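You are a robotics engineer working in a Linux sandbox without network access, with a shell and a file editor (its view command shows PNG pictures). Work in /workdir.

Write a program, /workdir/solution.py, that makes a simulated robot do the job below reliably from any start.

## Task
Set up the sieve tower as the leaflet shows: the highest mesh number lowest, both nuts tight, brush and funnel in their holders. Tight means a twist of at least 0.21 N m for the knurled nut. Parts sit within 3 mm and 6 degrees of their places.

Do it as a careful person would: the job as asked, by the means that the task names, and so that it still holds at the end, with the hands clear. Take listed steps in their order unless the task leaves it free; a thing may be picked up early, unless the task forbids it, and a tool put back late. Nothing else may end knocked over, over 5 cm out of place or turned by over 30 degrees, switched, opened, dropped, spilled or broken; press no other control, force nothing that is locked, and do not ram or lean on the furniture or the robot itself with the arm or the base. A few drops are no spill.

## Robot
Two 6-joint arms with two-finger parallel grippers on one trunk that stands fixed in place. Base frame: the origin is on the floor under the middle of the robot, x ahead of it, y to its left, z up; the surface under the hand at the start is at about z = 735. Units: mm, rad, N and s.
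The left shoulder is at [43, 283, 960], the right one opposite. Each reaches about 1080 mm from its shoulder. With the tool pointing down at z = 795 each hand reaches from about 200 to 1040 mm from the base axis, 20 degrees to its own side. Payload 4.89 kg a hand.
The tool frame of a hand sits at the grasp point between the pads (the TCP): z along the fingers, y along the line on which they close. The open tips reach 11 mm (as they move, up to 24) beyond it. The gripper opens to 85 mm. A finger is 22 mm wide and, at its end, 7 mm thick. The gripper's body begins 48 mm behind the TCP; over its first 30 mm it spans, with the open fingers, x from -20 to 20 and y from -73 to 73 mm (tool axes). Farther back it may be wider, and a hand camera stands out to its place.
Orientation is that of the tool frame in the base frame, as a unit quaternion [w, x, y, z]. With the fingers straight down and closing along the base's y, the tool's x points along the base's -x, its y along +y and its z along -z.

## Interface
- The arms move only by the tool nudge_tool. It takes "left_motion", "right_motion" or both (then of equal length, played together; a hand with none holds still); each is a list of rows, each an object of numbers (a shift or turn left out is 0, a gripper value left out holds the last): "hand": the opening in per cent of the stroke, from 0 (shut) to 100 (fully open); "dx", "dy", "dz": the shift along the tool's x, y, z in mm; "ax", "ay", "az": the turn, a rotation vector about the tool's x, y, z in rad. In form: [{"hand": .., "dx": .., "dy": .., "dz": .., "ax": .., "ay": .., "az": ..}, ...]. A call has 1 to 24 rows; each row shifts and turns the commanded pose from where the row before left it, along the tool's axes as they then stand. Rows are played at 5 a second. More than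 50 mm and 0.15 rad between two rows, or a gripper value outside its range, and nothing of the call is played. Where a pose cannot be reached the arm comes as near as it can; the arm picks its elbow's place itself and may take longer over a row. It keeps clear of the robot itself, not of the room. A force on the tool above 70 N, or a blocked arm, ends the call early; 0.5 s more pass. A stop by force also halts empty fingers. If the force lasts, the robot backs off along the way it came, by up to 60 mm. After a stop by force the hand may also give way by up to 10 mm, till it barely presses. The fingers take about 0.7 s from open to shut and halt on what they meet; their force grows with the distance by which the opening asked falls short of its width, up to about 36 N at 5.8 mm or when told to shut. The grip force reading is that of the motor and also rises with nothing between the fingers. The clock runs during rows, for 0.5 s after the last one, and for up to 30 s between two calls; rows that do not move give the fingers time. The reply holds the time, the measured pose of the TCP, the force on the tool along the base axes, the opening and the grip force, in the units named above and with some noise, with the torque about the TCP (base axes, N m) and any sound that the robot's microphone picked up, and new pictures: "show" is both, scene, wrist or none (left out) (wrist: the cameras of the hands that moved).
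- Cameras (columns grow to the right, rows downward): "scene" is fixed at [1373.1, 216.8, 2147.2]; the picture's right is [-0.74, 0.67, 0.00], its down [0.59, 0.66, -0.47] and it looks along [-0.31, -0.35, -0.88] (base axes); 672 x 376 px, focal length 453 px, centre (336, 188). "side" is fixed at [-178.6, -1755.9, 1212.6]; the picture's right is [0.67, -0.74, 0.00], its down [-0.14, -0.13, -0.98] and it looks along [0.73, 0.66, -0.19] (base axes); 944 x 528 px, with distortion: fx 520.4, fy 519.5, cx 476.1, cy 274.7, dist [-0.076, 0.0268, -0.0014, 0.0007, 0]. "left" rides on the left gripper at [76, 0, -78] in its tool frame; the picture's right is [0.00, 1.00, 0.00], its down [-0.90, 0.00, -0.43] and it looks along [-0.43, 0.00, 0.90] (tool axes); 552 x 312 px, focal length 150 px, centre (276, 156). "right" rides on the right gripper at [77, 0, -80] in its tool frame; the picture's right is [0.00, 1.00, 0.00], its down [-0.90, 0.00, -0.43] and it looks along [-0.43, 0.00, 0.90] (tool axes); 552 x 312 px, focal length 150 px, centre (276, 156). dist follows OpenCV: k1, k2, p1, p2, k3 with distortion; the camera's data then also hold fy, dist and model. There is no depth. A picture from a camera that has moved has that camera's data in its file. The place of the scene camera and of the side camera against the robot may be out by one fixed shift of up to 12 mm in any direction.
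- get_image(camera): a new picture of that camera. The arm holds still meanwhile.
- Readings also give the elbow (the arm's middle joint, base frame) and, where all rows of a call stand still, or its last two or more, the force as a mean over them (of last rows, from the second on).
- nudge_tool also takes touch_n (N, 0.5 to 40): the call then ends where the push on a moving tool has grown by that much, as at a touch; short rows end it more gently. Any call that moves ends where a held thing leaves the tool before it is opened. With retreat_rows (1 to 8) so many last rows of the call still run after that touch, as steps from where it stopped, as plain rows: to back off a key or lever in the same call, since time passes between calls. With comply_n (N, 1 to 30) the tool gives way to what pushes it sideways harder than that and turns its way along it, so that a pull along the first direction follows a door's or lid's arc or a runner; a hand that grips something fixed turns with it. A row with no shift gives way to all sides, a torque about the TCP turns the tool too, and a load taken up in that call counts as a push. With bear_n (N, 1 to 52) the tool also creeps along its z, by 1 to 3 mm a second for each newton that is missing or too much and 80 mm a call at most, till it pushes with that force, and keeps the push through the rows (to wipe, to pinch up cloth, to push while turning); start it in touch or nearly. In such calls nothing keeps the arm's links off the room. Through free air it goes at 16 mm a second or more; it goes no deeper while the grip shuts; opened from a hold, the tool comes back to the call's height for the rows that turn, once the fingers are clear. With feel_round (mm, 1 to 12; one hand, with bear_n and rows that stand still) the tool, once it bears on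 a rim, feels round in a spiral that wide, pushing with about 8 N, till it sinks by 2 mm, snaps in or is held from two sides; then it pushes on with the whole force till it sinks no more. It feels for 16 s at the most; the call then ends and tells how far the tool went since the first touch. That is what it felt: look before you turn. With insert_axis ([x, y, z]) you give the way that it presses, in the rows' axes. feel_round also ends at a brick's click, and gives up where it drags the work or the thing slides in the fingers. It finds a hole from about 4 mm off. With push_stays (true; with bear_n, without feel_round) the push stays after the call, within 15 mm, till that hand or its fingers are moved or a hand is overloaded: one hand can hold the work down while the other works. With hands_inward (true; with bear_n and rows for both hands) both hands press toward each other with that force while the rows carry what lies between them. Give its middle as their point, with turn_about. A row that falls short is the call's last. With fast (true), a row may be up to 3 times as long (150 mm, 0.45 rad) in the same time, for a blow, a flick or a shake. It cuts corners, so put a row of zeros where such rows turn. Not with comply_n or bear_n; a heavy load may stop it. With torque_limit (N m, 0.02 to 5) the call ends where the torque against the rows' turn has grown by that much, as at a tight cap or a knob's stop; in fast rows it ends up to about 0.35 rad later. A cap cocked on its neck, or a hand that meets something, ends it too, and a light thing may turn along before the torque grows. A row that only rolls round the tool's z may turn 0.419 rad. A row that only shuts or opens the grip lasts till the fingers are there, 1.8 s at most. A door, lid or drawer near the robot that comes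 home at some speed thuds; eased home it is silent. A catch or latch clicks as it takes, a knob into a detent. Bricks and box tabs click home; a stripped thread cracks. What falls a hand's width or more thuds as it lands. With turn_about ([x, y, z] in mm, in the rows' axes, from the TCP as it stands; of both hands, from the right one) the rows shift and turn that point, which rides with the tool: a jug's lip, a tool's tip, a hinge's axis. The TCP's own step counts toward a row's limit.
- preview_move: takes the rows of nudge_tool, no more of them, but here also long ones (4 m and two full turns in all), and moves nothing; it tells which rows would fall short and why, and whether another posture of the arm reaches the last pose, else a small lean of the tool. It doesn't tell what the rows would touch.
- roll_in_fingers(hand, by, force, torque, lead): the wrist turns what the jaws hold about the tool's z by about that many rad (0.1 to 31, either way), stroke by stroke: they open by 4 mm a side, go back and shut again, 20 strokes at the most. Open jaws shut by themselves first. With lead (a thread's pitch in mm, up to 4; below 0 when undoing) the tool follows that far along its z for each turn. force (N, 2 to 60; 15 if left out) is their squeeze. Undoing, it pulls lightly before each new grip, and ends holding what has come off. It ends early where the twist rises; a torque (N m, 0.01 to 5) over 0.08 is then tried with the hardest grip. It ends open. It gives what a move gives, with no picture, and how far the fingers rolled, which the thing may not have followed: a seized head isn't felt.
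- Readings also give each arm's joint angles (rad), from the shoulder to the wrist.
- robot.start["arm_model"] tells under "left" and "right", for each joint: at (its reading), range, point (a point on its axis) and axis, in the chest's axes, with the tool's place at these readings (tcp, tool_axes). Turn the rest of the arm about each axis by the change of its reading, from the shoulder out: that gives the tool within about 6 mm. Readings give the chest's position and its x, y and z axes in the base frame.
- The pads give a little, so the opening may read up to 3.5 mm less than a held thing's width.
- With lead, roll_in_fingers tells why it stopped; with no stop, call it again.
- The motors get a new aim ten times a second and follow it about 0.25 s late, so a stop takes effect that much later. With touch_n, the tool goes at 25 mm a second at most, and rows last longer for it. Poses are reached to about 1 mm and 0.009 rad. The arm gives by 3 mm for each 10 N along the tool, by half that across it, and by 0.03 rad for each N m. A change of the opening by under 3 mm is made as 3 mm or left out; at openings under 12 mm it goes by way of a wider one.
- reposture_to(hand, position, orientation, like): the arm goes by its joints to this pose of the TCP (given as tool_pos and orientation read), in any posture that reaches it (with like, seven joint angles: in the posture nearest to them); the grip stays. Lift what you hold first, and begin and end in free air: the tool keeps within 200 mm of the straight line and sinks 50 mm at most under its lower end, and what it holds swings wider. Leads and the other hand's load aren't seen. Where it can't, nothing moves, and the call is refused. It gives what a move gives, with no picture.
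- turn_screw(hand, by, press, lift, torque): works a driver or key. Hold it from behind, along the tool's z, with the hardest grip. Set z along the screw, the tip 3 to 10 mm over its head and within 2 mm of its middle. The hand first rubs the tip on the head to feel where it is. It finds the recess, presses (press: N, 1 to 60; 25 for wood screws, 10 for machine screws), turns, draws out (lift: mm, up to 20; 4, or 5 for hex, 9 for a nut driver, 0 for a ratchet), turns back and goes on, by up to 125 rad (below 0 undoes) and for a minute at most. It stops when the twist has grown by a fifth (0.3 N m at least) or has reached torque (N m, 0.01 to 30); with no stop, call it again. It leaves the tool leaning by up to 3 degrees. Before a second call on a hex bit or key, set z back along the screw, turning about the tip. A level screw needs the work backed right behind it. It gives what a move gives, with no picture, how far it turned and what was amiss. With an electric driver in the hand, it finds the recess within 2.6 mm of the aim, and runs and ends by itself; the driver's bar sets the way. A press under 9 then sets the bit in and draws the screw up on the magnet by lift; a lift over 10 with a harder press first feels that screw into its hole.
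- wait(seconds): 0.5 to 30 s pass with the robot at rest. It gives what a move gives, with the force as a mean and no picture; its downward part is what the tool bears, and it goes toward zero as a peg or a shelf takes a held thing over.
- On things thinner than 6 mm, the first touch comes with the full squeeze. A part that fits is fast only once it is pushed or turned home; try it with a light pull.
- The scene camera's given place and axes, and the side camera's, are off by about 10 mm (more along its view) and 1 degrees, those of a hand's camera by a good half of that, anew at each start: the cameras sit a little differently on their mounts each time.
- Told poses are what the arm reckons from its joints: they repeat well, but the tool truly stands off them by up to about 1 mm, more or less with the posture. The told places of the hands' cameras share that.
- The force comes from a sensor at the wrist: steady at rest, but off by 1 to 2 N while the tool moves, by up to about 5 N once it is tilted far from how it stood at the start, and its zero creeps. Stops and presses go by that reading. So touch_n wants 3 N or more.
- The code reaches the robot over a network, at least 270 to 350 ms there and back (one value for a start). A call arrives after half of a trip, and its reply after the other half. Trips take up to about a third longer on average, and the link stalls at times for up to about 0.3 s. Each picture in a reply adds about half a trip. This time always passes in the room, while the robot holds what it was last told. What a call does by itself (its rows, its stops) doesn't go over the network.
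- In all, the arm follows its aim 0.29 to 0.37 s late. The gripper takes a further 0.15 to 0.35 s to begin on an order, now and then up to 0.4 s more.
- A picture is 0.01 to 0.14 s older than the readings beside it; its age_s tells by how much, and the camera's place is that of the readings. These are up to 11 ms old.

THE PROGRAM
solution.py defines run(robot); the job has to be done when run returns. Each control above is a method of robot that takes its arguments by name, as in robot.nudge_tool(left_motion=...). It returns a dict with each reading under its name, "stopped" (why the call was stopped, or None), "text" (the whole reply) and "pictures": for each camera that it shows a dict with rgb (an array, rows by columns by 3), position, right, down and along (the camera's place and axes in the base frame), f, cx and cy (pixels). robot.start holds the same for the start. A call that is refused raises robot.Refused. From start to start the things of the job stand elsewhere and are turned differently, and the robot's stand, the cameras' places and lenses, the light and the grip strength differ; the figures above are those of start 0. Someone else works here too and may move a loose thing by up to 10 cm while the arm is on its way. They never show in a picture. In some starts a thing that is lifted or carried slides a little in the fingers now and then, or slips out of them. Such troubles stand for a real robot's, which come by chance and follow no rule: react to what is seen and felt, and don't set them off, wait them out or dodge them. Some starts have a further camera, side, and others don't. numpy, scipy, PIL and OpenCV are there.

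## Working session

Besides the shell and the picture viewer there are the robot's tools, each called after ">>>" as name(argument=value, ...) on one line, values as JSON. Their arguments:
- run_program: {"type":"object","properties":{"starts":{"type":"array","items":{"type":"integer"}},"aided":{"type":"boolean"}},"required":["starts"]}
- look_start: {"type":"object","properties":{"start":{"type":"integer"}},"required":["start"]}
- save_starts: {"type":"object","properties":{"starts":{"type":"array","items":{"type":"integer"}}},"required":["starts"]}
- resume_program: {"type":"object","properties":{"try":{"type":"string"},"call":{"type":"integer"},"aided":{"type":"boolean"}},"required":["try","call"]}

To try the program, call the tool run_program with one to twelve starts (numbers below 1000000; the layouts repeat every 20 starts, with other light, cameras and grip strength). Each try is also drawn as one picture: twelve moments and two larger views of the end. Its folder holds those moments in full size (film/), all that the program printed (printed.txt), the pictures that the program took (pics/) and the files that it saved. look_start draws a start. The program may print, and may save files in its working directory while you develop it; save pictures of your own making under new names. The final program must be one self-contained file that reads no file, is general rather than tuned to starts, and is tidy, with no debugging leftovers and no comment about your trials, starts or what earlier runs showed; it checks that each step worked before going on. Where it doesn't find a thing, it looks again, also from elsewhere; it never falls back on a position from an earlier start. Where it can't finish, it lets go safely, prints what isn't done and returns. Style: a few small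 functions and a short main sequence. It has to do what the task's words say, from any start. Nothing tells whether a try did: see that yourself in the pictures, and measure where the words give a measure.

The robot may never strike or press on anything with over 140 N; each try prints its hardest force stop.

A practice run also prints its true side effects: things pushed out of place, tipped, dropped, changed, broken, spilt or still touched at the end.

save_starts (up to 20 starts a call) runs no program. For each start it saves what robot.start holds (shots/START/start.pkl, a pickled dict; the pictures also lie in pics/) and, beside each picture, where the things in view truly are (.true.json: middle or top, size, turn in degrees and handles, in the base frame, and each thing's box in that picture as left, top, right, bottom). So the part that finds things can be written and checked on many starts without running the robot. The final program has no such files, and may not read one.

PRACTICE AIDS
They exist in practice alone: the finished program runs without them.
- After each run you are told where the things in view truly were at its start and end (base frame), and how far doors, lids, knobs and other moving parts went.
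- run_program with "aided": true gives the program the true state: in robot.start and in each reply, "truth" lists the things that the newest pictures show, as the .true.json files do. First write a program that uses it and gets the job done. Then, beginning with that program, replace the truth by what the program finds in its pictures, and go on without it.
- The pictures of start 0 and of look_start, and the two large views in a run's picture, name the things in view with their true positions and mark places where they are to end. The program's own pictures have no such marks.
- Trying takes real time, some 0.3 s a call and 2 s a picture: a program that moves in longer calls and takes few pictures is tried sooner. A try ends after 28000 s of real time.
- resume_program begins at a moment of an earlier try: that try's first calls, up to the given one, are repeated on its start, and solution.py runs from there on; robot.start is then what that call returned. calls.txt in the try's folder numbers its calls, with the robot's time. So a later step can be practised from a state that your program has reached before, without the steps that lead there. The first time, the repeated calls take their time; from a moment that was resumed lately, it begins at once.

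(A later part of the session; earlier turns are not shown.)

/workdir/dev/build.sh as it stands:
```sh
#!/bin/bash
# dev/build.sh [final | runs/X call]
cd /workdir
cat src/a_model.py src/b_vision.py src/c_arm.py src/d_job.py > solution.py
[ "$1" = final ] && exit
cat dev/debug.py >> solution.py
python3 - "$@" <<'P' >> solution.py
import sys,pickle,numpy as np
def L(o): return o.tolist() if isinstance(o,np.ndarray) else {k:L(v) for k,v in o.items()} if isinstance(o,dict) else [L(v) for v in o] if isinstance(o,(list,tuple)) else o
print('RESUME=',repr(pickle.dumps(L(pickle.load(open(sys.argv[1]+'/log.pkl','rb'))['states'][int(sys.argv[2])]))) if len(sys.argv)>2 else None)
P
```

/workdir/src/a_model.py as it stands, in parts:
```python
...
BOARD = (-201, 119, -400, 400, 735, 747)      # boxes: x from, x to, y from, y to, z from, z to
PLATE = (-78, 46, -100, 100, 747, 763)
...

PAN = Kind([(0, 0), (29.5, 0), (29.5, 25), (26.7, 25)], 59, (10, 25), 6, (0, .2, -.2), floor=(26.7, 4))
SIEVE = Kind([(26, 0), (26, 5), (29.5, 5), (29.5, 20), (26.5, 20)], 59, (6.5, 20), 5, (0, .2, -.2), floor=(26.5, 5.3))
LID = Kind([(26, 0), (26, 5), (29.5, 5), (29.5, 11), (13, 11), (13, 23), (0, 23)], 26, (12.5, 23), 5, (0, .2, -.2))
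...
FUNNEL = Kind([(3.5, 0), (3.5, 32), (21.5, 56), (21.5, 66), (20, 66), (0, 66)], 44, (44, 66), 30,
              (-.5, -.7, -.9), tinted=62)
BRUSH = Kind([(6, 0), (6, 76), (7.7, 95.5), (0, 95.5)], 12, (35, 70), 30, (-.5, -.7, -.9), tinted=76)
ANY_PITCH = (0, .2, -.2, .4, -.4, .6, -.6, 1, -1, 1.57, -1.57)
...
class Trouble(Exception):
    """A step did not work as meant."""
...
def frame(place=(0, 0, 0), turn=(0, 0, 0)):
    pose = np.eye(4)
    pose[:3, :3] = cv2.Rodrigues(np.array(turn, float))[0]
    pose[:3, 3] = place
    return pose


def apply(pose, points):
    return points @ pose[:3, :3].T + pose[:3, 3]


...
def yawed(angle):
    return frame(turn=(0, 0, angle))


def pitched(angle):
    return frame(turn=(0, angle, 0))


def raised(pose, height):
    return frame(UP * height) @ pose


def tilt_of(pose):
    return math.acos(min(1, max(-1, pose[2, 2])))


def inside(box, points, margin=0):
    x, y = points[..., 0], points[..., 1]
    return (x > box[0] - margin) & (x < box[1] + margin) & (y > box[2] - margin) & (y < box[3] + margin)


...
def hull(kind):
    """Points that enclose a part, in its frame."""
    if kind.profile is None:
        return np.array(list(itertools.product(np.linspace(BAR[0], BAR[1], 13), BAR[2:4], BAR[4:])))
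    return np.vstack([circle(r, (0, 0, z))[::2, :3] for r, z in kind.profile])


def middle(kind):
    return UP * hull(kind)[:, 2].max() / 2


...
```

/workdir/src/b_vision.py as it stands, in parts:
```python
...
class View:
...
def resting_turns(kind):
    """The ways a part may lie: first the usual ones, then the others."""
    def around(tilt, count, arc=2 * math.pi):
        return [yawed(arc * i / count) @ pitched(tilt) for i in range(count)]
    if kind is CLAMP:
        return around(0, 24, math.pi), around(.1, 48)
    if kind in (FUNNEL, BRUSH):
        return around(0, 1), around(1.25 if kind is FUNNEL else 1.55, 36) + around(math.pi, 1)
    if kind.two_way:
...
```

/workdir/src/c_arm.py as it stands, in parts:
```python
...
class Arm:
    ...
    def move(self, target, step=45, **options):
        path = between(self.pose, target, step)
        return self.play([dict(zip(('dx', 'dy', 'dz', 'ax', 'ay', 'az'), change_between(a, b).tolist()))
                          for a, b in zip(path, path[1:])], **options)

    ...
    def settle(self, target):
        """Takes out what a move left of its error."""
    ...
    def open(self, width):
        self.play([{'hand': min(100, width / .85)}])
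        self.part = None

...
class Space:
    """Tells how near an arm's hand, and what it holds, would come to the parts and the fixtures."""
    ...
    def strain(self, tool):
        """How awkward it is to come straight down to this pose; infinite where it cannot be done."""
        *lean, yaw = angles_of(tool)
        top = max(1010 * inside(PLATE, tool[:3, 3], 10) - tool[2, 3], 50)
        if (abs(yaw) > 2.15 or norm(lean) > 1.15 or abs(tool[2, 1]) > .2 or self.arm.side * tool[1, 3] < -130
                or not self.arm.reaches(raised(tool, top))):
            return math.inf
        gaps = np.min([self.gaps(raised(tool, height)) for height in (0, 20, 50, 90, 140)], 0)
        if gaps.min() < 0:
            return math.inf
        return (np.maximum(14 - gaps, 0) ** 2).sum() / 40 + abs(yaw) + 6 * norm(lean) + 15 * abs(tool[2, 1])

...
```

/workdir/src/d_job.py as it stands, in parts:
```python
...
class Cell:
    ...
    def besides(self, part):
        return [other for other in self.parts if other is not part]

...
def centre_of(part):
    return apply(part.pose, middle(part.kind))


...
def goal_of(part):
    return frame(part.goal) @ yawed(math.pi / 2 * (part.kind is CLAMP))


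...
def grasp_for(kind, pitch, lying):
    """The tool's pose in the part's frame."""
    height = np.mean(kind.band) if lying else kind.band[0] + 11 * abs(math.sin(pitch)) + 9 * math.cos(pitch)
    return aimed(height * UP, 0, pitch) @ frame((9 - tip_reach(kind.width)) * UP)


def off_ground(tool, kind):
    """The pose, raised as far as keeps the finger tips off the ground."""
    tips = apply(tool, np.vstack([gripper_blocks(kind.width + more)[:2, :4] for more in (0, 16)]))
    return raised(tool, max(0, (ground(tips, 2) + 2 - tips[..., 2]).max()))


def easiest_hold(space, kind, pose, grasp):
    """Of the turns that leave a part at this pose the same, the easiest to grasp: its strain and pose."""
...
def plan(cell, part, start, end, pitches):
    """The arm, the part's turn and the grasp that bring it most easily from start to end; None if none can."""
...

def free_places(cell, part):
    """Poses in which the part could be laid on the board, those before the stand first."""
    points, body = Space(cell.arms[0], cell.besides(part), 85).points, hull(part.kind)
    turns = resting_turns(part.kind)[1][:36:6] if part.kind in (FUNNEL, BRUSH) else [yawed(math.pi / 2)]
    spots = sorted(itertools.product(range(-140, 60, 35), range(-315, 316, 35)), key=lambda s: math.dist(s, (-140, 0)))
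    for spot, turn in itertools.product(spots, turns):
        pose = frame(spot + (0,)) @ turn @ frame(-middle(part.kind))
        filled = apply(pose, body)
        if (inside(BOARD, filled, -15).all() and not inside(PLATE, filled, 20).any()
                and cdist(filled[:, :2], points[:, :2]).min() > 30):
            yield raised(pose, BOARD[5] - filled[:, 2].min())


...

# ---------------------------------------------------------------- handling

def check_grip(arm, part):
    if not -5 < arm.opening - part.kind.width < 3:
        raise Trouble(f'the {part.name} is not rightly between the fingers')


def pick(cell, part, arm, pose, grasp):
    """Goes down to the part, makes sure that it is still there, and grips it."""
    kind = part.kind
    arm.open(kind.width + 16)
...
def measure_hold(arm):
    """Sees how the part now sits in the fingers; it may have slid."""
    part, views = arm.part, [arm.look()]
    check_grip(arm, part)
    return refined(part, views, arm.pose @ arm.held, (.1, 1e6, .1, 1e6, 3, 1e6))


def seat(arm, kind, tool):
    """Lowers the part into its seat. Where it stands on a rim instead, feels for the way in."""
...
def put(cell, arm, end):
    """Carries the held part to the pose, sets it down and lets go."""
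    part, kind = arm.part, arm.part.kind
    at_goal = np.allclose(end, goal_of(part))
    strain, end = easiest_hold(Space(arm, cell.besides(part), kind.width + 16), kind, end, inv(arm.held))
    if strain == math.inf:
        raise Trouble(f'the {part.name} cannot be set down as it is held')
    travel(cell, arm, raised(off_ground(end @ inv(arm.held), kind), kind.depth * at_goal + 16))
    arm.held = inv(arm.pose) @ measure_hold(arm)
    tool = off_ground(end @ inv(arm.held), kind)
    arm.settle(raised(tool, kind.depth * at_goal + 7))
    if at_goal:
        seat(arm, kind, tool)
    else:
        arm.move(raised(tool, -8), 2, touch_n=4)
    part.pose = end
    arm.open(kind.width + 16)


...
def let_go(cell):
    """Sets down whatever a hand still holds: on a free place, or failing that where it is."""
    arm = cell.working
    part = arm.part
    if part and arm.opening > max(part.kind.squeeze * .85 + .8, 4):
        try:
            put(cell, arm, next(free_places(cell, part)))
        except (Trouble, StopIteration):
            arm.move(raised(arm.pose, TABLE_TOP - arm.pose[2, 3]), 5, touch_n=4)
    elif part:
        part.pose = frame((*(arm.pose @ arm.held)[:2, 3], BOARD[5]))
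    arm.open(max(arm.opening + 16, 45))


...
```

```bash
cd /workdir; export OMP_NUM_THREADS=1; cat > /tmp/d1.py <<'E'
src=open('dev/t6.py').read()
exec(src[:src.index('    out=[]')])
for p in cell.parts[10:14]:
    print(p.name,centre_of(p),round(math.degrees(tilt_of(p.pose))))
    for arm in cell.arms:
        sp=Space(arm,cell.besides(p),p.kind.width+16); rest=next(free_places(cell,p))
        lying=1<tilt_of(p.pose)<2.1
        print('  ',arm.name,[ (q,round(easiest_hold(sp,p.kind,p.pose,grasp_for(p.kind,q,lying))[0],1),round(easiest_hold(sp,p.kind,rest,grasp_for(p.kind,q,lying))[0],1)) for q in ANY_PITCH])
E
python3 /tmp/d1.py 11 | sed 's/np.float64//g';python3 /tmp/d1.py 7| sed 's/np.float64//g'
```

```text
right buffer [ -12. -362.  753.] 0
   left [(0, (inf), (6.5)), (0.2, (inf), (7.5)), (-0.2, (inf), (8.0)), (0.4, (inf), (8.8)), (-0.4, (inf), (9.6)), (0.6, (inf), (10.4)), (-0.6, (inf), (11.9)), (1, (inf), (inf)), (-1, (inf), (inf)), (1.57, (inf), (inf)), (-1.57, (inf), (inf))]
   right [(0, (9.1), (6.5)), (0.2, (9.2), (7.5)), (-0.2, (8.6), (8.0)), (0.4, (9.6), (8.8)), (-0.4, (9.1), (9.6)), (0.6, (10.9), (12.0)), (-0.6, (10.4), (11.9)), (1, (14.0), (inf)), (-1, (inf), (inf)), (1.57, (inf), (inf)), (-1.57, (inf), (inf))]
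left buffer [  64. -315.  753.] 0
   left [(0, (inf), (6.5)), (0.2, (inf), (7.5)), (-0.2, (inf), (8.0)), (0.4, (inf), (8.8)), (-0.4, (inf), (9.6)), (0.6, (inf), (10.4)), (-0.6, (inf), (11.9)), (1, (inf), (inf)), (-1, (inf), (inf)), (1.57, (inf), (inf)), (-1.57, (inf), (inf))]
   right [(0, (9.1), (6.5)), (0.2, (8.3), (7.5)), (-0.2, (9.7), (8.0)), (0.4, (9.9), (8.8)), (-0.4, (10.9), (9.6)), (0.6, (11.5), (12.0)), (-0.6, (12.0), (11.9)), (1, (14.3), (inf)), (-1, (inf), (inf)), (1.57, (inf), (inf)), (-1.57, (inf), (inf))]
right nut [  91. -264.  753.] 0
   left [(0, (inf), (5.5)), (0.2, (inf), (6.5)), (-0.2, (inf), (7.0)), (0.4, (inf), (7.8)), (-0.4, (inf), (8.5)), (0.6, (inf), (9.4)), (-0.6, (inf), (10.9)), (1, (inf), (inf)), (-1, (inf), (inf)), (1.57, (inf), (inf)), (-1.57, (inf), (inf))]
   right [(0, (6.1), (5.5)), (0.2, (8.3), (6.5)), (-0.2, (7.9), (7.0)), (0.4, (10.3), (7.8)), (-0.4, (10.9), (8.5)), (0.6, (11.3), (10.9)), (-0.6, (11.8), (10.9)), (1, (19.2), (inf)), (-1, (inf), (inf)), (1.57, (inf), (inf)), (-1.57, (inf), (inf))]
left nut [-209. -308.  749.] 43
   left [(0, (inf), (5.5)), (0.2, (inf), (6.5)), (-0.2, (inf), (7.0)), (0.4, (inf), (7.8)), (-0.4, (inf), (8.5)), (0.6, (inf), (9.4)), (-0.6, (inf), (10.9)), (1, (inf), (inf)), (-1, (inf), (inf)), (1.57, (inf), (inf)), (-1.57, (inf), (inf))]
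   right [(0, (inf), (5.5)), (0.2, (6.4), (6.5)), (-0.2, (inf), (7.0)), (0.4, (3.3), (7.8)), (-0.4, (inf), (8.5)), (0.6, (1.2), (10.9)), (-0.6, (inf), (10.9)), (1, (1.9), (inf)), (-1, (inf), (inf)), (1.57, (9.6), (inf)), (-1.57, (41.2), (inf))]
right buffer [ -57. -384.  753.] 0
   left [(0, (inf), (6.6)), (0.2, (inf), (7.5)), (-0.2, (inf), (9.4)), (0.4, (inf), (8.8)), (-0.4, (inf), (10.7)), (0.6, (inf), (10.4)), (-0.6, (inf), (13.6)), (1, (inf), (inf)), (-1, (inf), (inf)), (1.57, (inf), (inf)), (-1.57, (inf), (inf))]
   right [(0, (3.2), (6.6)), (0.2, (4.8), (7.5)), (-0.2, (4.4), (9.4)), (0.4, (6.3), (8.8)), (-0.4, (5.6), (10.7)), (0.6, (7.4), (10.4)), (-0.6, (10.7), (13.6)), (1, (13.8), (24.1)), (-1, (inf), (inf)), (1.57, (inf), (inf)), (-1.57, (inf), (inf))]
left buffer [  -9. -346.  753.] 0
   left [(0, (inf), (6.6)), (0.2, (inf), (7.5)), (-0.2, (inf), (9.4)), (0.4, (inf), (8.8)), (-0.4, (inf), (10.7)), (0.6, (inf), (10.4)), (-0.6, (inf), (13.6)), (1, (inf), (inf)), (-1, (inf), (inf)), (1.57, (inf), (inf)), (-1.57, (inf), (inf))]
   right [(0, (inf), (6.6)), (0.2, (inf), (7.5)), (-0.2, (9.3), (9.4)), (0.4, (11.6), (8.8)), (-0.4, (9.5), (10.7)), (0.6, (11.2), (10.4)), (-0.6, (10.8), (13.6)), (1, (13.8), (24.1)), (-1, (inf), (inf)), (1.57, (inf), (inf)), (-1.57, (inf), (inf))]
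right nut [-153. -369.  753.] 0
   left [(0, (inf), (5.5)), (0.2, (inf), (6.5)), (-0.2, (inf), (8.4)), (0.4, (inf), (7.8)), (-0.4, (inf), (9.7)), (0.6, (inf), (9.4)), (-0.6, (inf), (12.4)), (1, (inf), (inf)), (-1, (inf), (inf)), (1.57, (inf), (inf)), (-1.57, (inf), (inf))]
   right [(0, (5.8), (5.5)), (0.2, (7.0), (6.5)), (-0.2, (7.6), (8.4)), (0.4, (8.4), (7.8)), (-0.4, (9.1), (9.7)), (0.6, (9.7), (9.4)), (-0.6, (10.5), (12.4)), (1, (13.5), (23.0)), (-1, (inf), (inf)), (1.57, (inf), (inf)), (-1.57, (inf), (inf))]
left nut [-216. -306.  748.] 90
   left [(0, (inf), (12.6)), (0.2, (inf), (17.6)), (-0.2, (inf), (19.4)), (0.4, (inf), (22.0)), (-0.4, (inf), (23.9)), (0.6, (inf), (25.8)), (-0.6, (inf), (28.9)), (1, (inf), (inf)), (-1, (inf), (inf)), (1.57, (inf), (inf)), (-1.57, (inf), (inf))]
   right [(0, (inf), (12.6)), (0.2, (inf), (17.6)), (-0.2, (inf), (19.4)), (0.4, (inf), (22.0)), (-0.4, (inf), (23.9)), (0.6, (inf), (25.8)), (-0.6, (inf), (28.9)), (1, (inf), (40.8)), (-1, (15.0), (inf)), (1.57, (3.9), (inf)), (-1.57, (3.9), (inf))]
```

```bash
cd /workdir; export OMP_NUM_THREADS=1; cat > dev/ed.py <<'E'
def ed(f,*pairs):
    s=open('/workdir/src/'+f if '/' not in f else f).read()
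    for a,b in zip(pairs[::2],pairs[1::2]):
        assert s.count(a)==1,(f,s.count(a),a)
        s=s.replace(a,b)
    open('/workdir/src/'+f if '/' not in f else f,'w').write(s)
def cut(f,a,b,new):
    p='/workdir/src/'+f if '/' not in f else f; s=open(p).read(); i=s.index(a); j=s.index(b,i+1) if b else len(s)
    open(p,'w').write(s[:i]+new+s[j:])
E
python3 - <<'E'
import sys; sys.path.insert(0,'dev')
from ed import *
ed('a_model.py',"6, (0, .2, -.2), floor","6, floor","5, (0, .2, -.2), floor","5, floor",
"def raised(pose","def around(tilt, count, arc=2 * math.pi):\n    \"\"\"Turns that tilt a thing alike, towards so many sides.\"\"\"\n    return [yawed(arc * i / count) @ pitched(tilt) for i in range(count)]\n\n\ndef raised(pose")
ed('b_vision.py',"    def around(tilt, count, arc=2 * math.pi):\n        return [yawed(arc * i / count) @ pitched(tilt) for i in range(count)]\n","")
ed('c_arm.py',"< 800","< 808","max(1010 *","max(1000 *")
cut('d_job.py','def free_places','# ---------------------------------------------------------------- handling','''def free_places(cell, part, turns):
    """Poses in which the part could be set on the board, those before the stand first."""
    points, body = Space(cell.arms[0], cell.besides(part), 85).points, hull(part.kind)
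    spots = itertools.product(range(-140, 60, 45), range(-315, 316, 45), [0])
    for spot, turn in itertools.product(sorted(spots, key=lambda spot: math.dist(spot, (-140, 0, 0))), turns):
        pose = frame(spot) @ turn @ frame(-middle(part.kind))
        filled = apply(pose, body)
        if (inside(BOARD, filled, -15).all() and not inside(PLATE, filled, 20).any()
                and cdist(filled[:, :2], points[:, :2]).min() > 30):
            yield raised(pose, BOARD[5] - filled[:, 2].min())


def next_move(cell, part):
    """Where to bring the part and how: to its goal if one sure grasp does that, else to a free place first."""
    kind, goal, upright = part.kind, goal_of(part), abs(part.pose[2, 2])
    slender = kind in (FUNNEL, BRUSH)
    way = (slender or upright > .993) and plan(cell, part, part.pose, goal, kind.pitches)
    if way:
        return goal, way
    to_tip = upright < .5 and not slender     # set down at a slant, it falls on its face
    turns = around(.7, 8) if to_tip else [yawed(math.pi / 2)] + around(1.5, 6) * slender
    for rest in itertools.islice(free_places(cell, part, turns), 50):
        way = plan(cell, part, part.pose, rest, ANY_PITCH)
        if way and (to_tip or plan(cell, part, rest, goal, kind.pitches)):
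            return rest, way
    raise Trouble(f'no way was found to grasp the {part.name}')


''')
ed('d_job.py',"next(free_places(cell, part)))","next(free_places(cell, part, [yawed(math.pi / 2)])))",
"""    arm.held = inv(arm.pose) @ measure_hold(arm)
    tool = off_ground(end @ inv(arm.held), kind)
    arm.settle(raised(tool, kind.depth * at_goal + 7))
    if at_goal:
        seat(arm, kind, tool)
    else:
        arm.move(raised(tool, -8), 2, touch_n=4)
""","""    check_grip(arm, part)
    if at_goal:
        arm.held = inv(arm.pose) @ measure_hold(arm)
        arm.settle(raised(end @ inv(arm.held), kind.depth + 7))
        seat(arm, kind, end @ inv(arm.held))
    else:
        arm.move(raised(arm.pose, -24), 2, touch_n=4)
""","    check_grip(arm, part)\n    return refined","    return refined")
E
dev/build.sh; python3 dev/t6.py 11 7 1 13 16 17 14
```

```text
11 [826.  48.] 8 catch pan l(0,0|0)>(0,45|5); 325 l(11,-45|2)>(11,-0|2) l(0,-0|1)>(0,45|7); 200 l(0,0|1)>(0,45|7); 150 l(0,0|1)>(0,45|6); 100 l(0,0|1)>(0,45|6); 80 l(11,45|2)>(11,-0|2) l(0,-0|1)>(0,45|6); 60 l(0,0|1)>(0,45|3); 40 l(0,0|1)>(0,45|3); lid r(11,0|1)>(11,45|4); clamp bar r(0,77|7)>(0,90|8) l(0,90|8)>(0,90|4); right buffer r(0,30|9)>(0,90|5); left buffer r(0,30|9)>(0,-0|6) l(0,-0|6)>(0,90|5); right nut r(0,-15|6)>(0,0|1); left nut r(9,-0|1)>(34,-75|11) l(0,-0|5)>(0,0|1); funnel r(29,60|4)>(29,0|3); brush r(29,0|7)>(29,0|7)
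7 [476.  98.] 8 catch pan l(0,0|0)>(0,45|5); 325 l(0,0|1)>(0,45|7); 200 l(0,0|0)>(0,45|7); 150 l(0,0|1)>(0,45|6); 100 l(0,0|1)>(0,45|6); 80 l(34,0|5)>(34,90|10) r(0,-0|1)>(0,45|6); 60 l(0,0|1)>(0,45|3); 40 l(0,0|1)>(0,45|3); lid l(0,45|1)>(0,45|2); clamp bar r(0,24|7)>(0,90|4); right buffer r(0,0|3)>(0,90|5); left buffer r(11,45|9)>(11,-105|9) l(0,15|7)>(0,90|5); right nut r(0,0|6)>(0,0|1); left nut r(33,-0|10)>(20,55|26) r(6,45|1)>(34,-90|11) l(0,15|6)>(0,0|1); funnel r(29,0|3)>(29,0|3); brush r(29,0|7)>(29,0|7)
1 [726.  48.] 5 catch pan l(0,0|0)>(0,45|5); 325 l(11,30|2)>(11,-0|2) r(0,-0|1)>(0,45|7); 200 l(0,0|1)>(0,45|7); 150 l(0,0|1)>(0,45|6); 100 l(0,0|2)>(0,45|6); 80 l(23,-0|2)>(0,-0|1) r(0,-0|1)>(0,45|6); 60 l(0,0|1)>(0,45|3); 40 l(0,0|1)>(0,45|3); lid l(0,0|0)>(0,45|2); clamp bar r(0,87|8)>(0,90|4); right buffer r(0,0|6)>(0,90|5); left buffer r(23,0|10)>(23,45|10) l(0,-0|6)>(0,90|5); right nut r(0,30|7)>(0,0|1); left nut r(0,0|6)>(0,0|1); funnel r(29,60|4)>(29,0|3); brush r(29,0|7)>(29,0|7)
13 [526.  98.] 6 catch pan l(0,0|0)>(0,45|5); 325 l(0,0|1)>(0,45|7); 200 l(0,0|1)>(0,45|7); 150 l(0,0|1)>(0,45|6); 100 l(0,0|0)>(0,45|6); 80 l(3,-90|2)>(23,-0|3) l(0,-0|1)>(0,45|6); 60 l(0,0|1)>(0,45|3); 40 l(0,0|1)>(0,45|3); lid r(0,0|0)>(0,45|2); clamp bar r(34,89|13)>(34,90|12) l(0,90|8)>(0,90|4); right buffer r(11,0|8)>(11,-0|8) l(0,-0|6)>(0,90|5); left buffer r(33,-0|11)>(17,-0|11) l(6,-0|2)>(34,-0|10) l(0,-0|6)>(0,90|5); right nut r(0,0|3)>(0,0|1); left nut r(0,45|4)>(0,0|1); funnel r(29,60|4)>(29,0|3); brush r(29,0|7)>(29,0|7)
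16 [526.  48.] 4 catch pan l(0,0|0)>(0,45|5); 325 l(0,0|1)>(0,45|7); 200 l(0,0|1)>(0,45|7); 150 l(0,0|1)>(0,45|6); 100 l(0,0|0)>(0,45|6); 80 l(0,0|0)>(0,45|6); 60 l(0,0|1)>(0,45|3); 40 l(0,0|1)>(0,45|3); lid r(25,-0|3)>(0,-0|0) l(0,-0|0)>(0,45|2); clamp bar r(0,88|5)>(0,90|4); right buffer r(0,0|3)>(0,90|5); left buffer r(0,0|6)>(0,90|5); right nut r(0,-30|3)>(0,0|1); left nut r(0,0|6)>(0,0|1); funnel r(29,0|3)>(29,0|3); brush r(29,0|7)>(29,0|7)
17 [526.  48.] 6 catch pan r(0,45|1)>(0,45|5); 325 l(0,0|1)>(0,45|7); 200 l(0,0|1)>(0,45|7); 150 l(0,0|1)>(0,45|6); 100 l(0,0|1)>(0,45|6); 80 l(0,0|0)>(0,45|6); 60 l(0,0|1)>(0,45|3); 40 l(0,0|1)>(0,45|3); lid r(0,0|0)>(0,45|2); clamp bar r(0,-77|7)>(0,90|4); right buffer r(0,0|3)>(0,90|5); left buffer r(33,-0|11)>(17,-0|11) l(6,-0|2)>(34,-0|10) l(0,-0|6)>(0,90|5); right nut r(23,0|9)>(23,45|9) l(0,-0|5)>(0,0|1); left nut r(0,0|6)>(0,0|1); funnel r(29,60|4)>(29,0|3); brush r(29,0|7)>(29,0|7)
14 [526.  48.] 5 catch pan l(0,-30|1)>(0,45|5); 325 l(0,0|1)>(0,45|7); 200 l(0,0|1)>(0,45|7); 150 l(0,0|1)>(0,45|6); 100 l(0,0|1)>(0,45|6); 80 l(0,0|0)>(0,45|6); 60 l(0,0|1)>(0,45|3); 40 l(0,0|1)>(0,45|3); lid r(20,-0|2)>(0,-0|0) l(0,-0|0)>(0,45|2); clamp bar r(0,3|6)>(0,90|4); right buffer r(0,90|5)>(0,90|5); left buffer r(0,0|6)>(0,90|5); right nut r(0,-15|6)>(0,0|1); left nut r(3,-0|0)>(34,75|11) l(0,-0|5)>(0,0|1); funnel r(29,45|4)>(29,0|3); brush r(29,0|7)>(29,0|7)
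```

>>> run_program(starts=[4,2], aided=true)

```text
start 4: the program ran to its end; ended at 2160 s after 941 calls; force stops 0; side effects: none; picture: runs/015_start4/film.png
truly, at the start (base frame, mm): catch pan middle [399.0, 215.0, 759.0], turned -78.0 degrees; purple sieve middle [476.0, 300.0, 757.0], turned -76.0 degrees; blue sieve middle [580.0, 349.0, 757.0], turned -17.0 degrees; teal sieve middle [380.0, 300.0, 757.0], turned -85.0 degrees; green sieve middle [476.0, 392.0, 757.0], turned -76.0 degrees; yellow sieve middle [386.0, 379.0, 757.0], turned 5.0 degrees; orange sieve middle [572.0, 208.0, 757.0], turned -85.0 degrees; red sieve middle [372.0, 120.0, 757.0], turned -80.0 degrees; sieve lid middle [326.0, -53.0, 758.0], turned -67.0 degrees; clamp bar middle [456.0, -145.0, 752.0], turned -162.0 degrees; rubber buffer middle [379.0, -295.0, 753.0], turned 13.0 degrees; rubber buffer middle [582.0, -168.0, 753.0], turned 59.0 degrees; sieve brush middle [530.0, -257.0, 795.0], turned -90.0 degrees; powder funnel middle [603.0, -102.0, 780.0], turned -90.0 degrees; knurled nut middle [557.0, -302.0, 753.0], turned 133.0 degrees; knurled nut middle [365.0, -230.0, 753.0], turned 0.0 degrees
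truly, at the end (base frame, mm): catch pan middle [526.0, 48.0, 776.0], turned -47.0 degrees; purple sieve middle [526.0, 47.0, 794.0], turned -119.0 degrees; blue sieve middle [526.0, 47.0, 809.0], turned -59.0 degrees; teal sieve middle [526.0, 48.0, 824.0], turned -83.0 degrees; green sieve middle [526.0, 48.0, 838.0], turned -119.0 degrees; yellow sieve middle [526.0, 48.0, 853.0], turned -33.0 degrees; orange sieve middle [527.0, 48.0, 868.0], turned -54.0 degrees; red sieve middle [526.0, 49.0, 883.0], turned -34.0 degrees; sieve lid middle [526.0, 49.0, 900.0], turned -22.0 degrees; clamp bar middle [526.0, 48.0, 918.0], turned 90.0 degrees; rubber buffer middle [526.0, -22.0, 929.0], turned 112.0 degrees; rubber buffer middle [526.0, 118.0, 929.0], turned -157.0 degrees; sieve brush middle [469.0, 114.0, 811.0], turned -90.0 degrees; powder funnel middle [469.0, -18.0, 796.0], turned -142.0 degrees; knurled nut middle [526.0, 118.0, 942.0], turned 145.0 degrees; knurled nut middle [526.0, -22.0, 942.0], turned -12.0 degrees
The sieve tower is set up.

start 2: the program ran to its end; ended at 2368 s after 969 calls; force stops 0; side effects: none; picture: runs/015_start2/film.png
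truly, at the start (base frame, mm): catch pan middle [307.0, 121.0, 759.0], turned 127.0 degrees; purple sieve middle [529.0, 390.0, 757.0], turned -91.0 degrees; blue sieve middle [551.0, 290.0, 757.0], turned 0.0 degrees; teal sieve middle [330.0, 300.0, 757.0], turned -85.0 degrees; green sieve middle [425.0, 293.0, 757.0], turned 73.0 degrees; yellow sieve middle [371.0, 427.0, 757.0], turned -34.0 degrees; orange sieve middle [522.0, 208.0, 757.0], turned -85.0 degrees; red sieve middle [426.0, 208.0, 757.0], turned -76.0 degrees; sieve lid middle [283.0, 28.0, 758.0], turned -80.0 degrees; clamp bar middle [410.0, -202.0, 752.0], turned -86.0 degrees; rubber buffer middle [289.0, -167.0, 753.0], turned -59.0 degrees; rubber buffer middle [515.0, -239.0, 753.0], turned 110.0 degrees; sieve brush middle [480.0, -257.0, 795.0], turned -90.0 degrees; powder funnel middle [553.0, -102.0, 780.0], turned -90.0 degrees; knurled nut middle [503.0, -341.0, 753.0], turned -52.0 degrees; knurled nut middle [322.0, -300.0, 753.0], turned -111.0 degrees
truly, at the end (base frame, mm): catch pan middle [476.0, 48.0, 776.0], turned 82.0 degrees; purple sieve middle [476.0, 48.0, 794.0], turned -44.0 degrees; blue sieve middle [477.0, 48.0, 809.0], turned -43.0 degrees; teal sieve middle [477.0, 48.0, 824.0], turned -128.0 degrees; green sieve middle [476.0, 48.0, 838.0], turned 30.0 degrees; yellow sieve middle [476.0, 49.0, 853.0], turned 12.0 degrees; orange sieve middle [476.0, 49.0, 868.0], turned -55.0 degrees; red sieve middle [476.0, 48.0, 883.0], turned -30.0 degrees; sieve lid middle [476.0, 49.0, 900.0], turned -35.0 degrees; clamp bar middle [476.0, 48.0, 918.0], turned 90.0 degrees; rubber buffer middle [476.0, -22.0, 929.0], turned -73.0 degrees; rubber buffer middle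 [476.0, 117.0, 929.0], turned 140.0 degrees; sieve brush middle [420.0, 114.0, 811.0], turned -89.0 degrees; powder funnel middle [420.0, -18.0, 796.0], turned -149.0 degrees; knurled nut middle [476.0, 118.0, 942.0], turned -36.0 degrees; knurled nut middle [476.0, -22.0, 942.0], turned -124.0 degrees
The sieve tower is set up.
```

```bash
cd /workdir
cat runs/015_start4/dbg.txt | cut -c1-200; ls runs/015_start4; du -sh runs/015_start4
```

```text
  fit_stand 0.85 [524.7  47.3  -0.1] [ 0.2  1.9 -2.6  0.9  1.   0.2]
  fit_stand 0.85 [524.7  47.4   0. ] [ 0.2  1.5 -2.8  0.8  1.   0.2]
cal left [524.7  47.4   0. ] yaw 0.0012 [ 0.2  1.5 -2.8  0.8  1.   0.2] [108.2 107.  110.3]
  fit_stand 0.83 [527.   48.5   0.2] [ 6.5  2.  -7.5 -1.1  0.8  1.7]
  fit_stand 0.83 [526.9  48.6   0.6] [ 6.6  1.8 -8.2 -1.2  0.8  1.5]
cal right [526.9  48.6   0.6] yaw 0.0004 [ 6.6  1.8 -8.2 -1.2  0.8  1.5] [129.9 137.1 148.4]
  survey 80
  search sieve 325 [-49.1 252.4 757. ] tilt 0 0.88
  search sieve 200 [ 55.5 302.1 757. ] tilt 0 0.87
  search sieve 150 [-145.7  252.1  757. ] tilt 0 0.84
  search sieve 100 [-49.2 344.5 757. ] tilt 0 0.80
  search sieve 80 [-139.8  331.6  757. ] tilt 0 0.89
  search sieve 60 [ 47.2 160.5 757. ] tilt 0 0.84
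  search sieve 40 [-153.8   71.5  757. ] tilt 0 0.88
  search catch pan [-126.9  167.2  759.5] tilt 0 0.77
  search lid [-200.3 -100.8  758.5] tilt 0 0.71
  search clamp bar [ -70.1 -193.3  752. ] tilt 0 0.93
  search right buffer [-147.2 -343.4  753. ] tilt 0 0.74
  search left buffer [  56.1 -216.2  753. ] tilt 0 0.71
  search right nut [-161.4 -278.5  753.5] tilt 0 0.87
  search left nut [  31.3 -350.8  753.5] tilt 0 0.65
  search funnel [  77.5 -151.   780. ] tilt 0 0.53
  search brush [   3.6 -305.4  794.7] tilt 0 0.56
== catch pan call 104 clock 178 real 158
  located [27, 28] left [-126.4  167.1  759.5] tilt 0 like 0.82 ex 0.72 err [-0.9 -0.7  0.5] truetilt 0 
  plan left to [  0.    0.  763.5] angles [-0.  -0.  14.4]
  picked 29 w 58.9 shift [-0.3 -0.2  0. ] err [-1.3 -0.9  0.5] truetilt 0
  hold 30 w 58.9 change [-0.1 -0.   0.3  0.  -0.3  0. ] err [-1.9 -1.3  0.4] truetilt 0 angles [-0.4  0.6 44.7]
  seated calls 1 [ 0.  -0.   0.6] F [0.0, 0.2, 0.3]
  located [31, 32] left [ -0.2  -0.1 776.6] tilt 1 like 0.72 ex 0.73 err [-1.6 -0.7  0.6] truetilt 0 GOAL
== sieve 325 call 149 clock 286 real 257
  located [33, 34] left [-49.5 252.1 757. ] tilt 0 like 0.86 ex 0.64 err [-1.1 -0.6  0. ] truetilt 0 
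  plan left to [  0.    0.  783.5] angles [ 0.  -0.  -1.5]
  picked 35 w 57.3 shift [-0.4  0.2 -0. ] err [-1.5 -0.4  0. ] truetilt 0
  hold 36 w 57.3 change [ 1.5 -0.  -1.4 -0.  -0.4 -0. ] err [-0.7 -0.6 -0.9] truetilt 0 angles [ -0.2   0.7 -44.6]
  seated calls 1 [ 0.9 -0.2 -0.7] F [-0.4, 0.2, 0.0]
  located [37, 38] left [  0.4  -0.1 794. ] tilt 1 like 0.82 ex 0.68 err [-0.9 -0.7  0. ] truetilt 0 GOAL
== sieve 200 call 196 clock 380 real 351
  located [39, 40] left [ 54.9 300.9 757. ] tilt 0 like 0.89 ex 0.70 err [-0.8 -0.7  0. ] truetilt 0 
  plan left to [  0.    0.  798.5] angles [-0.  -0.  -1.4]
  picked 41 w 56.8 shift [-0.4  0.2 -0. ] err [-1.2 -0.5  0. ] truetilt 0
  hold 42 w 56.8 change [ 0.3 -0.   0.4 -0.  -0.3 -0. ] err [-1.4  0.8 -0.2] truetilt 0 angles [ -0.3   0.7 -45. ]
  seated calls 1 [ 0.1 -0.1  0.6] F [-1.1, 0.5, 0.3]
  located [43, 44] left [ -0.2  -1.3 808.3] tilt 1 like 0.86 ex 0.70 err [-1.6 -0.9 -0.6] truetilt 0 GOAL
== sieve 150 call 253 clock 491 real 460
  located [45, 46] left [-145.4  251.9  757. ] tilt 0 like 0.77 ex 0.66 err [-1.1 -0.8  0. ] truetilt 0 
  plan left to [  0.    0.  813.5] angles [ 0.  -0.  43.6]
  picked 47 w 58.4 shift [-0.6 -0.1 -0. ] err [-1.6 -1.   0. ] truetilt 0
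  hold 48 w 58.4 change [ 0.7  0.  -0.3  0.  -0.3  0. ] err [-1.2 -0.7 -0.4] truetilt 0 angles [-0.1 -0.  45. ]
  seated calls 1 [-0.4  0.   0. ] F [-1.0, 0.3, 1.2]
  located [49, 50] left [ -0.6  -0.1 824. ] tilt 1 like 0.78 ex 0.63 err [-1.9 -0.7 -0. ] truetilt 0 GOAL
== sieve 100 call 304 clock 586 real 550
  located [51, 52] left [-49.3 343.9 757. ] tilt 0 like 0.84 ex 0.66 err [-1.  -0.7  0. ] truetilt 0 
  plan left to [  0.    0.  828.5] angles [ 0.  -0.  -1.3]
  picked 53 w 57.3 shift [-0.4  0.2 -0. ] err [-1.4 -0.6  0. ] truetilt 0
  hold 54 w 57.3 change [ 0.9 -0.  -0.6 -0.  -0.3 -0. ] err [-0.5 -0.5 -0.8] truetilt 0 angles [  0.2  -0.2 -45.6]
  seated calls 1 [ 0.  -0.2 -0.1] F [-0.3, 0.4, -0.2]
  located [55, 56] left [ -0.4  -0.6 838.1] tilt 2 like 0.85 ex 0.65 err [-0.7 -0.2 -0.9] truetilt 0 GOAL
== sieve 80 call 358 clock 692 real 659
  located [57, 58] left [-139.4  331.   757. ] tilt 0 like 0.91 ex 0.76 err [-1.1 -0.8  0. ] truetilt 0 
  plan left to [  0.    0.  843.5] angles [-0.  -0.  -1.4]
  picked 59 w 58.4 shift [-0.1  0.4  0. ] err [-1.2 -0.4  0. ] truetilt 0
  hold 60 w 57.5 change [ 0.3  0.  -0.4  0.  -0.4  0. ] err [-1.9  0.  -0.7] truetilt 0 angles [ -0.2  -0.5 -45. ]
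  seated calls 1 [-0.2 -0.1  0.1] F [-0.4, 0.0, 1.4]
  located [61, 62] left [ -0.   -0.8 853.8] tilt 1 like 0.91 ex 0.79 err [-1.4 -0.4 -0.2] truetilt 0 GOAL
== sieve 60 call 410 clock 794 real 760
  located [63, 64] left [ 46.  159.8 757. ] tilt 0 like 0.89 ex 0.73 err [-1.5 -0.8  0. ] truetilt 0 
  plan left to [  0.    0.  858.5] angles [ 0.  -0.  13.9]
  picked 65 w 58.4 shift [ 0.2 -0.1 -0. ] err [-1.3 -0.9  0. ] truetilt 0
  hold 66 w 58.4 change [ 0.3  0.  -0.7 -0.  -0.4 -0. ] err [-1.8 -0.7 -0.7] truetilt 0 angles [-0.2 -0.2 44.2]
  seated calls 1 [ 0.4 -0.4 -0.3] F [-0.7, 0.5, 0.2]
  located [67, 68] left [  0.4  -0.6 867.9] tilt 2 like 0.84 ex 0.73 err [-1.9 -0.2 -1.1] truetilt 0 GOAL
== sieve 40 call 460 clock 892 real 854
  located [69, 70] left [-154.1   72.3  757. ] tilt 0 like 0.83 ex 0.67 err [-1.5 -0.5  0. ] truetilt 0 
  plan left to [  0.    0.  873.5] angles [ 0.  -0.  -0.5]
  picked 71 w 58.0 shift [-0.2  0.2 -0. ] err [-1.7 -0.3  0. ] truetilt 0
  hold 72 w 58.0 change [ 0.1  0.  -0.2  0.  -0.3  0. ] err [-2.  -1.6 -0.4] truetilt 0 angles [-0.1  0.3 44.7]
  seated calls 1 [ 0.3 -0.  -0.2] F [-0.6, 0.1, 0.2]
  located [73, 74] left [  0.4   0.5 883.1] tilt 1 like 0.85 ex 0.69 err [-1.9 -0.1 -0.9] truetilt 0 GOAL
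== lid call 508 clock 980 real 959
  located [75, 76] right [-199.8 -101.1  758.5] tilt 0 like 0.72 ex 0.65 err [1.1 0.4 1.1] truetilt 0 
  plan right to [  0.    0.  888.5] angles [ 0. -0.  0.]
  picked 77 w 26.0 shift [-0.6 -0.   0. ] err [0.6 0.4 1.1] truetilt 0
  hold 78 w 26.0 change [ 0.1  0.  -0.7  0.  -0.2  0. ] err [ 0.4 -0.2 -0.4] truetilt 0 angles [ 0.3 -0.1 44.8]
  seated calls 1 [ 0.2  0.5 -0.5] F [-0.2, -0.4, -0.3]
  located [79, 80] right [  0.1   0.5 899.4] tilt 2 like 0.67 ex 0.66 err [ 1.   0.1 -0. ] truetilt 0 GOAL
== clamp bar call 556 clock 1074 real 1062
  located [81, 82] right [ -70.5 -192.9  752.4] tilt 0 like 0.91 ex 0.77 err [0.4 0.6 1. ] truetilt 0 
  plan right to [  0.   0. 913.] angles [ 0.1  0.1 18. ]
  picked 83 w 23.9 shift [-0.3 -0.2 -0. ] err [0.1 0.5 1. ] truetilt 0
  hold 84 w 23.9 change [-0.  -0.  -3.6  0.  -0.2  0. ] err [0.5 0.8 1.1] truetilt 0 angles [ -0.2  -0.  -89.7]
   STOP 602 stopped in row 2 (right hand): it sank and bears again, or is held from two sides; the commanded pose is now the measured one
  seated calls 4 [ 0.2 -0.1  0. ] F [-0.5, -0.7, 1.2]
  located [85, 86] right [  0.3   0.3 918.2] tilt 0 like 0.68 ex 0.74 err [ 0.1 -0.1  0.8] truetilt 0 GOAL
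== right buffer call 610 clock 1180 real 1219
  located [87, 88] right [-147.2 -343.4  753. ] tilt 0 like 0.80 ex 0.79 err [0.8 0.2 0.6] truetilt 0 
  plan right to [  0. -70. 923.] angles [-0.  -0.   0.1]
  picked 89 w 18.4 shift [-0.6  0.1 -0. ] err [0.2 0.2 0.6] truetilt 0
  hold 90 w 18.4 change [ 0.3 -0.  -0.5  0.  -0.   0. ] err [-0.2 -0.3  0. ] truetilt 1 angles [ 0.2  0.3 90.1]
  seated calls 1 [-0.3 -0.1 -0.2] F [-0.1, -0.2, 0.1]
  located [91, 92] right [  0.2 -69.8 929.3] tilt 1 like 0.63 ex 0.71 err [1.1 0.8 0.9] truetilt 0 GOAL
== left buffer call 656 clock 1274 real 1325
  located [93, 94] right [  55.9 -216.2  753. ] tilt 0 like 0.77 ex 0.76 err [0.8 0.4 0.6] truetilt 0 
  plan right to [  0.  70. 923.] angles [ -0.   -0.  -74.9]
  picked 95 w 19.6 shift [ 0.2  0.1 -0. ] err [1.  0.5 0.6] truetilt 0
  hold 96 w 19.6 change [ 0.2 -0.  -0.5  0.   0.   0. ] err [0.1 0.3 0.6] truetilt 1 angles [-0.5  0.3 89.8]
   STOP 696 stopped in row 2 (right hand): it sank and bears again, or is held from two sides; the commanded pose is now the measured one
  seated calls 4 [-1.   0.2 -2. ] F [0.1, 0.1, -0.5]
  located [97, 98] left [  0.2  69.6 929. ] tilt 1 like 0.66 ex 0.73 err [-1.2  0.   0. ] truetilt 0 GOAL
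== right nut call 710 clock 1384 real 1518
  located [99, 100] right [-161.  -278.2  753.5] tilt 0 like 0.86 ex 0.76 err [1.  0.4 1.1] truetilt 0 
  plan right to [  0. -70. 935.] angles [-0.  -0.   0.4]
  picked 101 w 28.1 shift [-0.3  0.  -0. ] err [0.6 0.4 1.1] truetilt 0
  hold 102 w 28.1 change [ 0.3 -0.  -0.5  0.  -0.   0. ] err [0.3 0.5 0.1] truetilt 0 angles [-0.1 -0.3 -0.3]
  seated calls 1 [ 0.1 -0.   7.4] F [-0.8, -0.4, 0.1]
  located [103, 104] right [  0.  -70.3 948.5] tilt 2 like 0.77 ex 0.78 err [0.9 0.3 0.1] truetilt 0 
   roll [526.4, -21.9, 965.1] ['clock: 1554.1', 'fingers rolled: 17.802', 'strokes: 7']
   roll [526.1, -21.9, 962.6] ['clock: 1618.3', 'fingers rolled: 15.708', 'strokes: 6']
   roll [526.3, -21.9, 962.5] ['clock: 1655.4', 'fingers rolled: 4.695', 'strokes: 4', 'stopped: the twist at the wrist rose to the torque asked for']
  located [105, 106] right [  0.3 -70.1 941.1] tilt 2 like 0.74 ex 0.75 err [ 1.2  0.5 -0.2] truetilt 0 GOAL
== left nut call 775 clock 1667 real 2223
  located [107, 108] right [  30.7 -350.5  753.5] tilt 0 like 0.84 ex 0.75 err [0.7 0.1 1.1] truetilt 0 
  plan right to [  0.  70. 935.] angles [  0.   -0.  -14.7]
  picked 109 w 27.1 shift [ 0.1 -0.1 -0. ] err [0.7 0.  1.1] truetilt 0
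  hold 110 w 27.1 change [ 0.3 -0.  -0.4  0.   0.   0. ] err [ 0.3 -0.5  0.8] truetilt 0 angles [ 0.1  0.1 -0. ]
  seated calls 1 [ 0.1 -0.6  7.7] F [0.1, -0.3, 0.1]
  located [111, 112] left [  0.2  70.2 948. ] tilt 1 like 0.76 ex 0.76 err [-1.2 -0.4 -1. ] truetilt 0 
   roll [525.7, 117.6, 963.5] ['clock: 1852.1', 'fingers rolled: 18.675', 'strokes: 7']
   roll [525.6, 117.6, 961.7] ['clock: 1916.7', 'fingers rolled: 15.708', 'strokes: 6']
   roll [525.5, 117.6, 961.3] ['clock: 1951.5', 'fingers rolled: 3.176', 'strokes: 4', 'stopped: the twist at the wrist rose to the torque asked for']
  located [113, 114] left [ -0.2  70.4 941.6] tilt 0 like 0.75 ex 0.75 err [-1.6 -0.2 -0.4] truetilt 0 GOAL
== funnel call 845 clock 1964 real 2966
  located [115, 116] right [  77.3 -150.9  780. ] tilt 0 like 0.62 ex 0.46 err [ 1.2 -0.3  0.6] truetilt 0 
  plan right to [-56. -66. 763.] angles [ 24.8 -14.3  60.1]
  picked 117 w 42.8 shift [-0.5 -0.   0. ] err [ 0.7 -0.3  0.6] truetilt 0
  hold 118 w 42.8 change [ 0.7  0.  -0.1 -0.  -0.2 -0. ] err [ 0.8 -0.2  0.8] truetilt 0 angles [  0.2 -28.6   0.2]
  seated calls 1 [0.6 0.4 0.2] F [1.2, -0.5, -0.7]
  located [119, 120] right [-56.6 -65.6 796.2] tilt 2 like 0.55 ex 0.55 err [1.3 1.  0.9] truetilt 0 GOAL
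== brush call 888 clock 2053 real 3079
  located [121, 122] right [   3.9 -305.3  794.7] tilt 0 like 0.62 ex 0.63 err [0.9 0.3 0.4] truetilt 0 
  plan right to [-56.  66. 763.] angles [  0.  -28.6   0.1]
  picked 123 w 12.0 shift [ 1.2 -0.3 -0. ] err [2.1 0.  0.4] truetilt 0
  hold 124 w 12.0 change [ 0.2 -0.   0.  -0.  -0.1 -0. ] err [ 1.6  1.  -0.1] truetilt 0 angles [ -0.  -28.2  -0.1]
  seated calls 1 [ 0.4  0.4 -0.1] F [1.5, 0.2, -0.1]
  located [125, 126] left [-57.2  66.1 810.2] tilt 3 like 0.58 ex 0.59 err [-1.6 -0.6 -0.8] truetilt 0 GOAL
END calls 941 clock 2159 real 3212 pics 127 undone []
calls.txt
dbg.txt
film
film.png
log.pkl
pics
printed.txt
solution.py
66M	runs/015_start4
```

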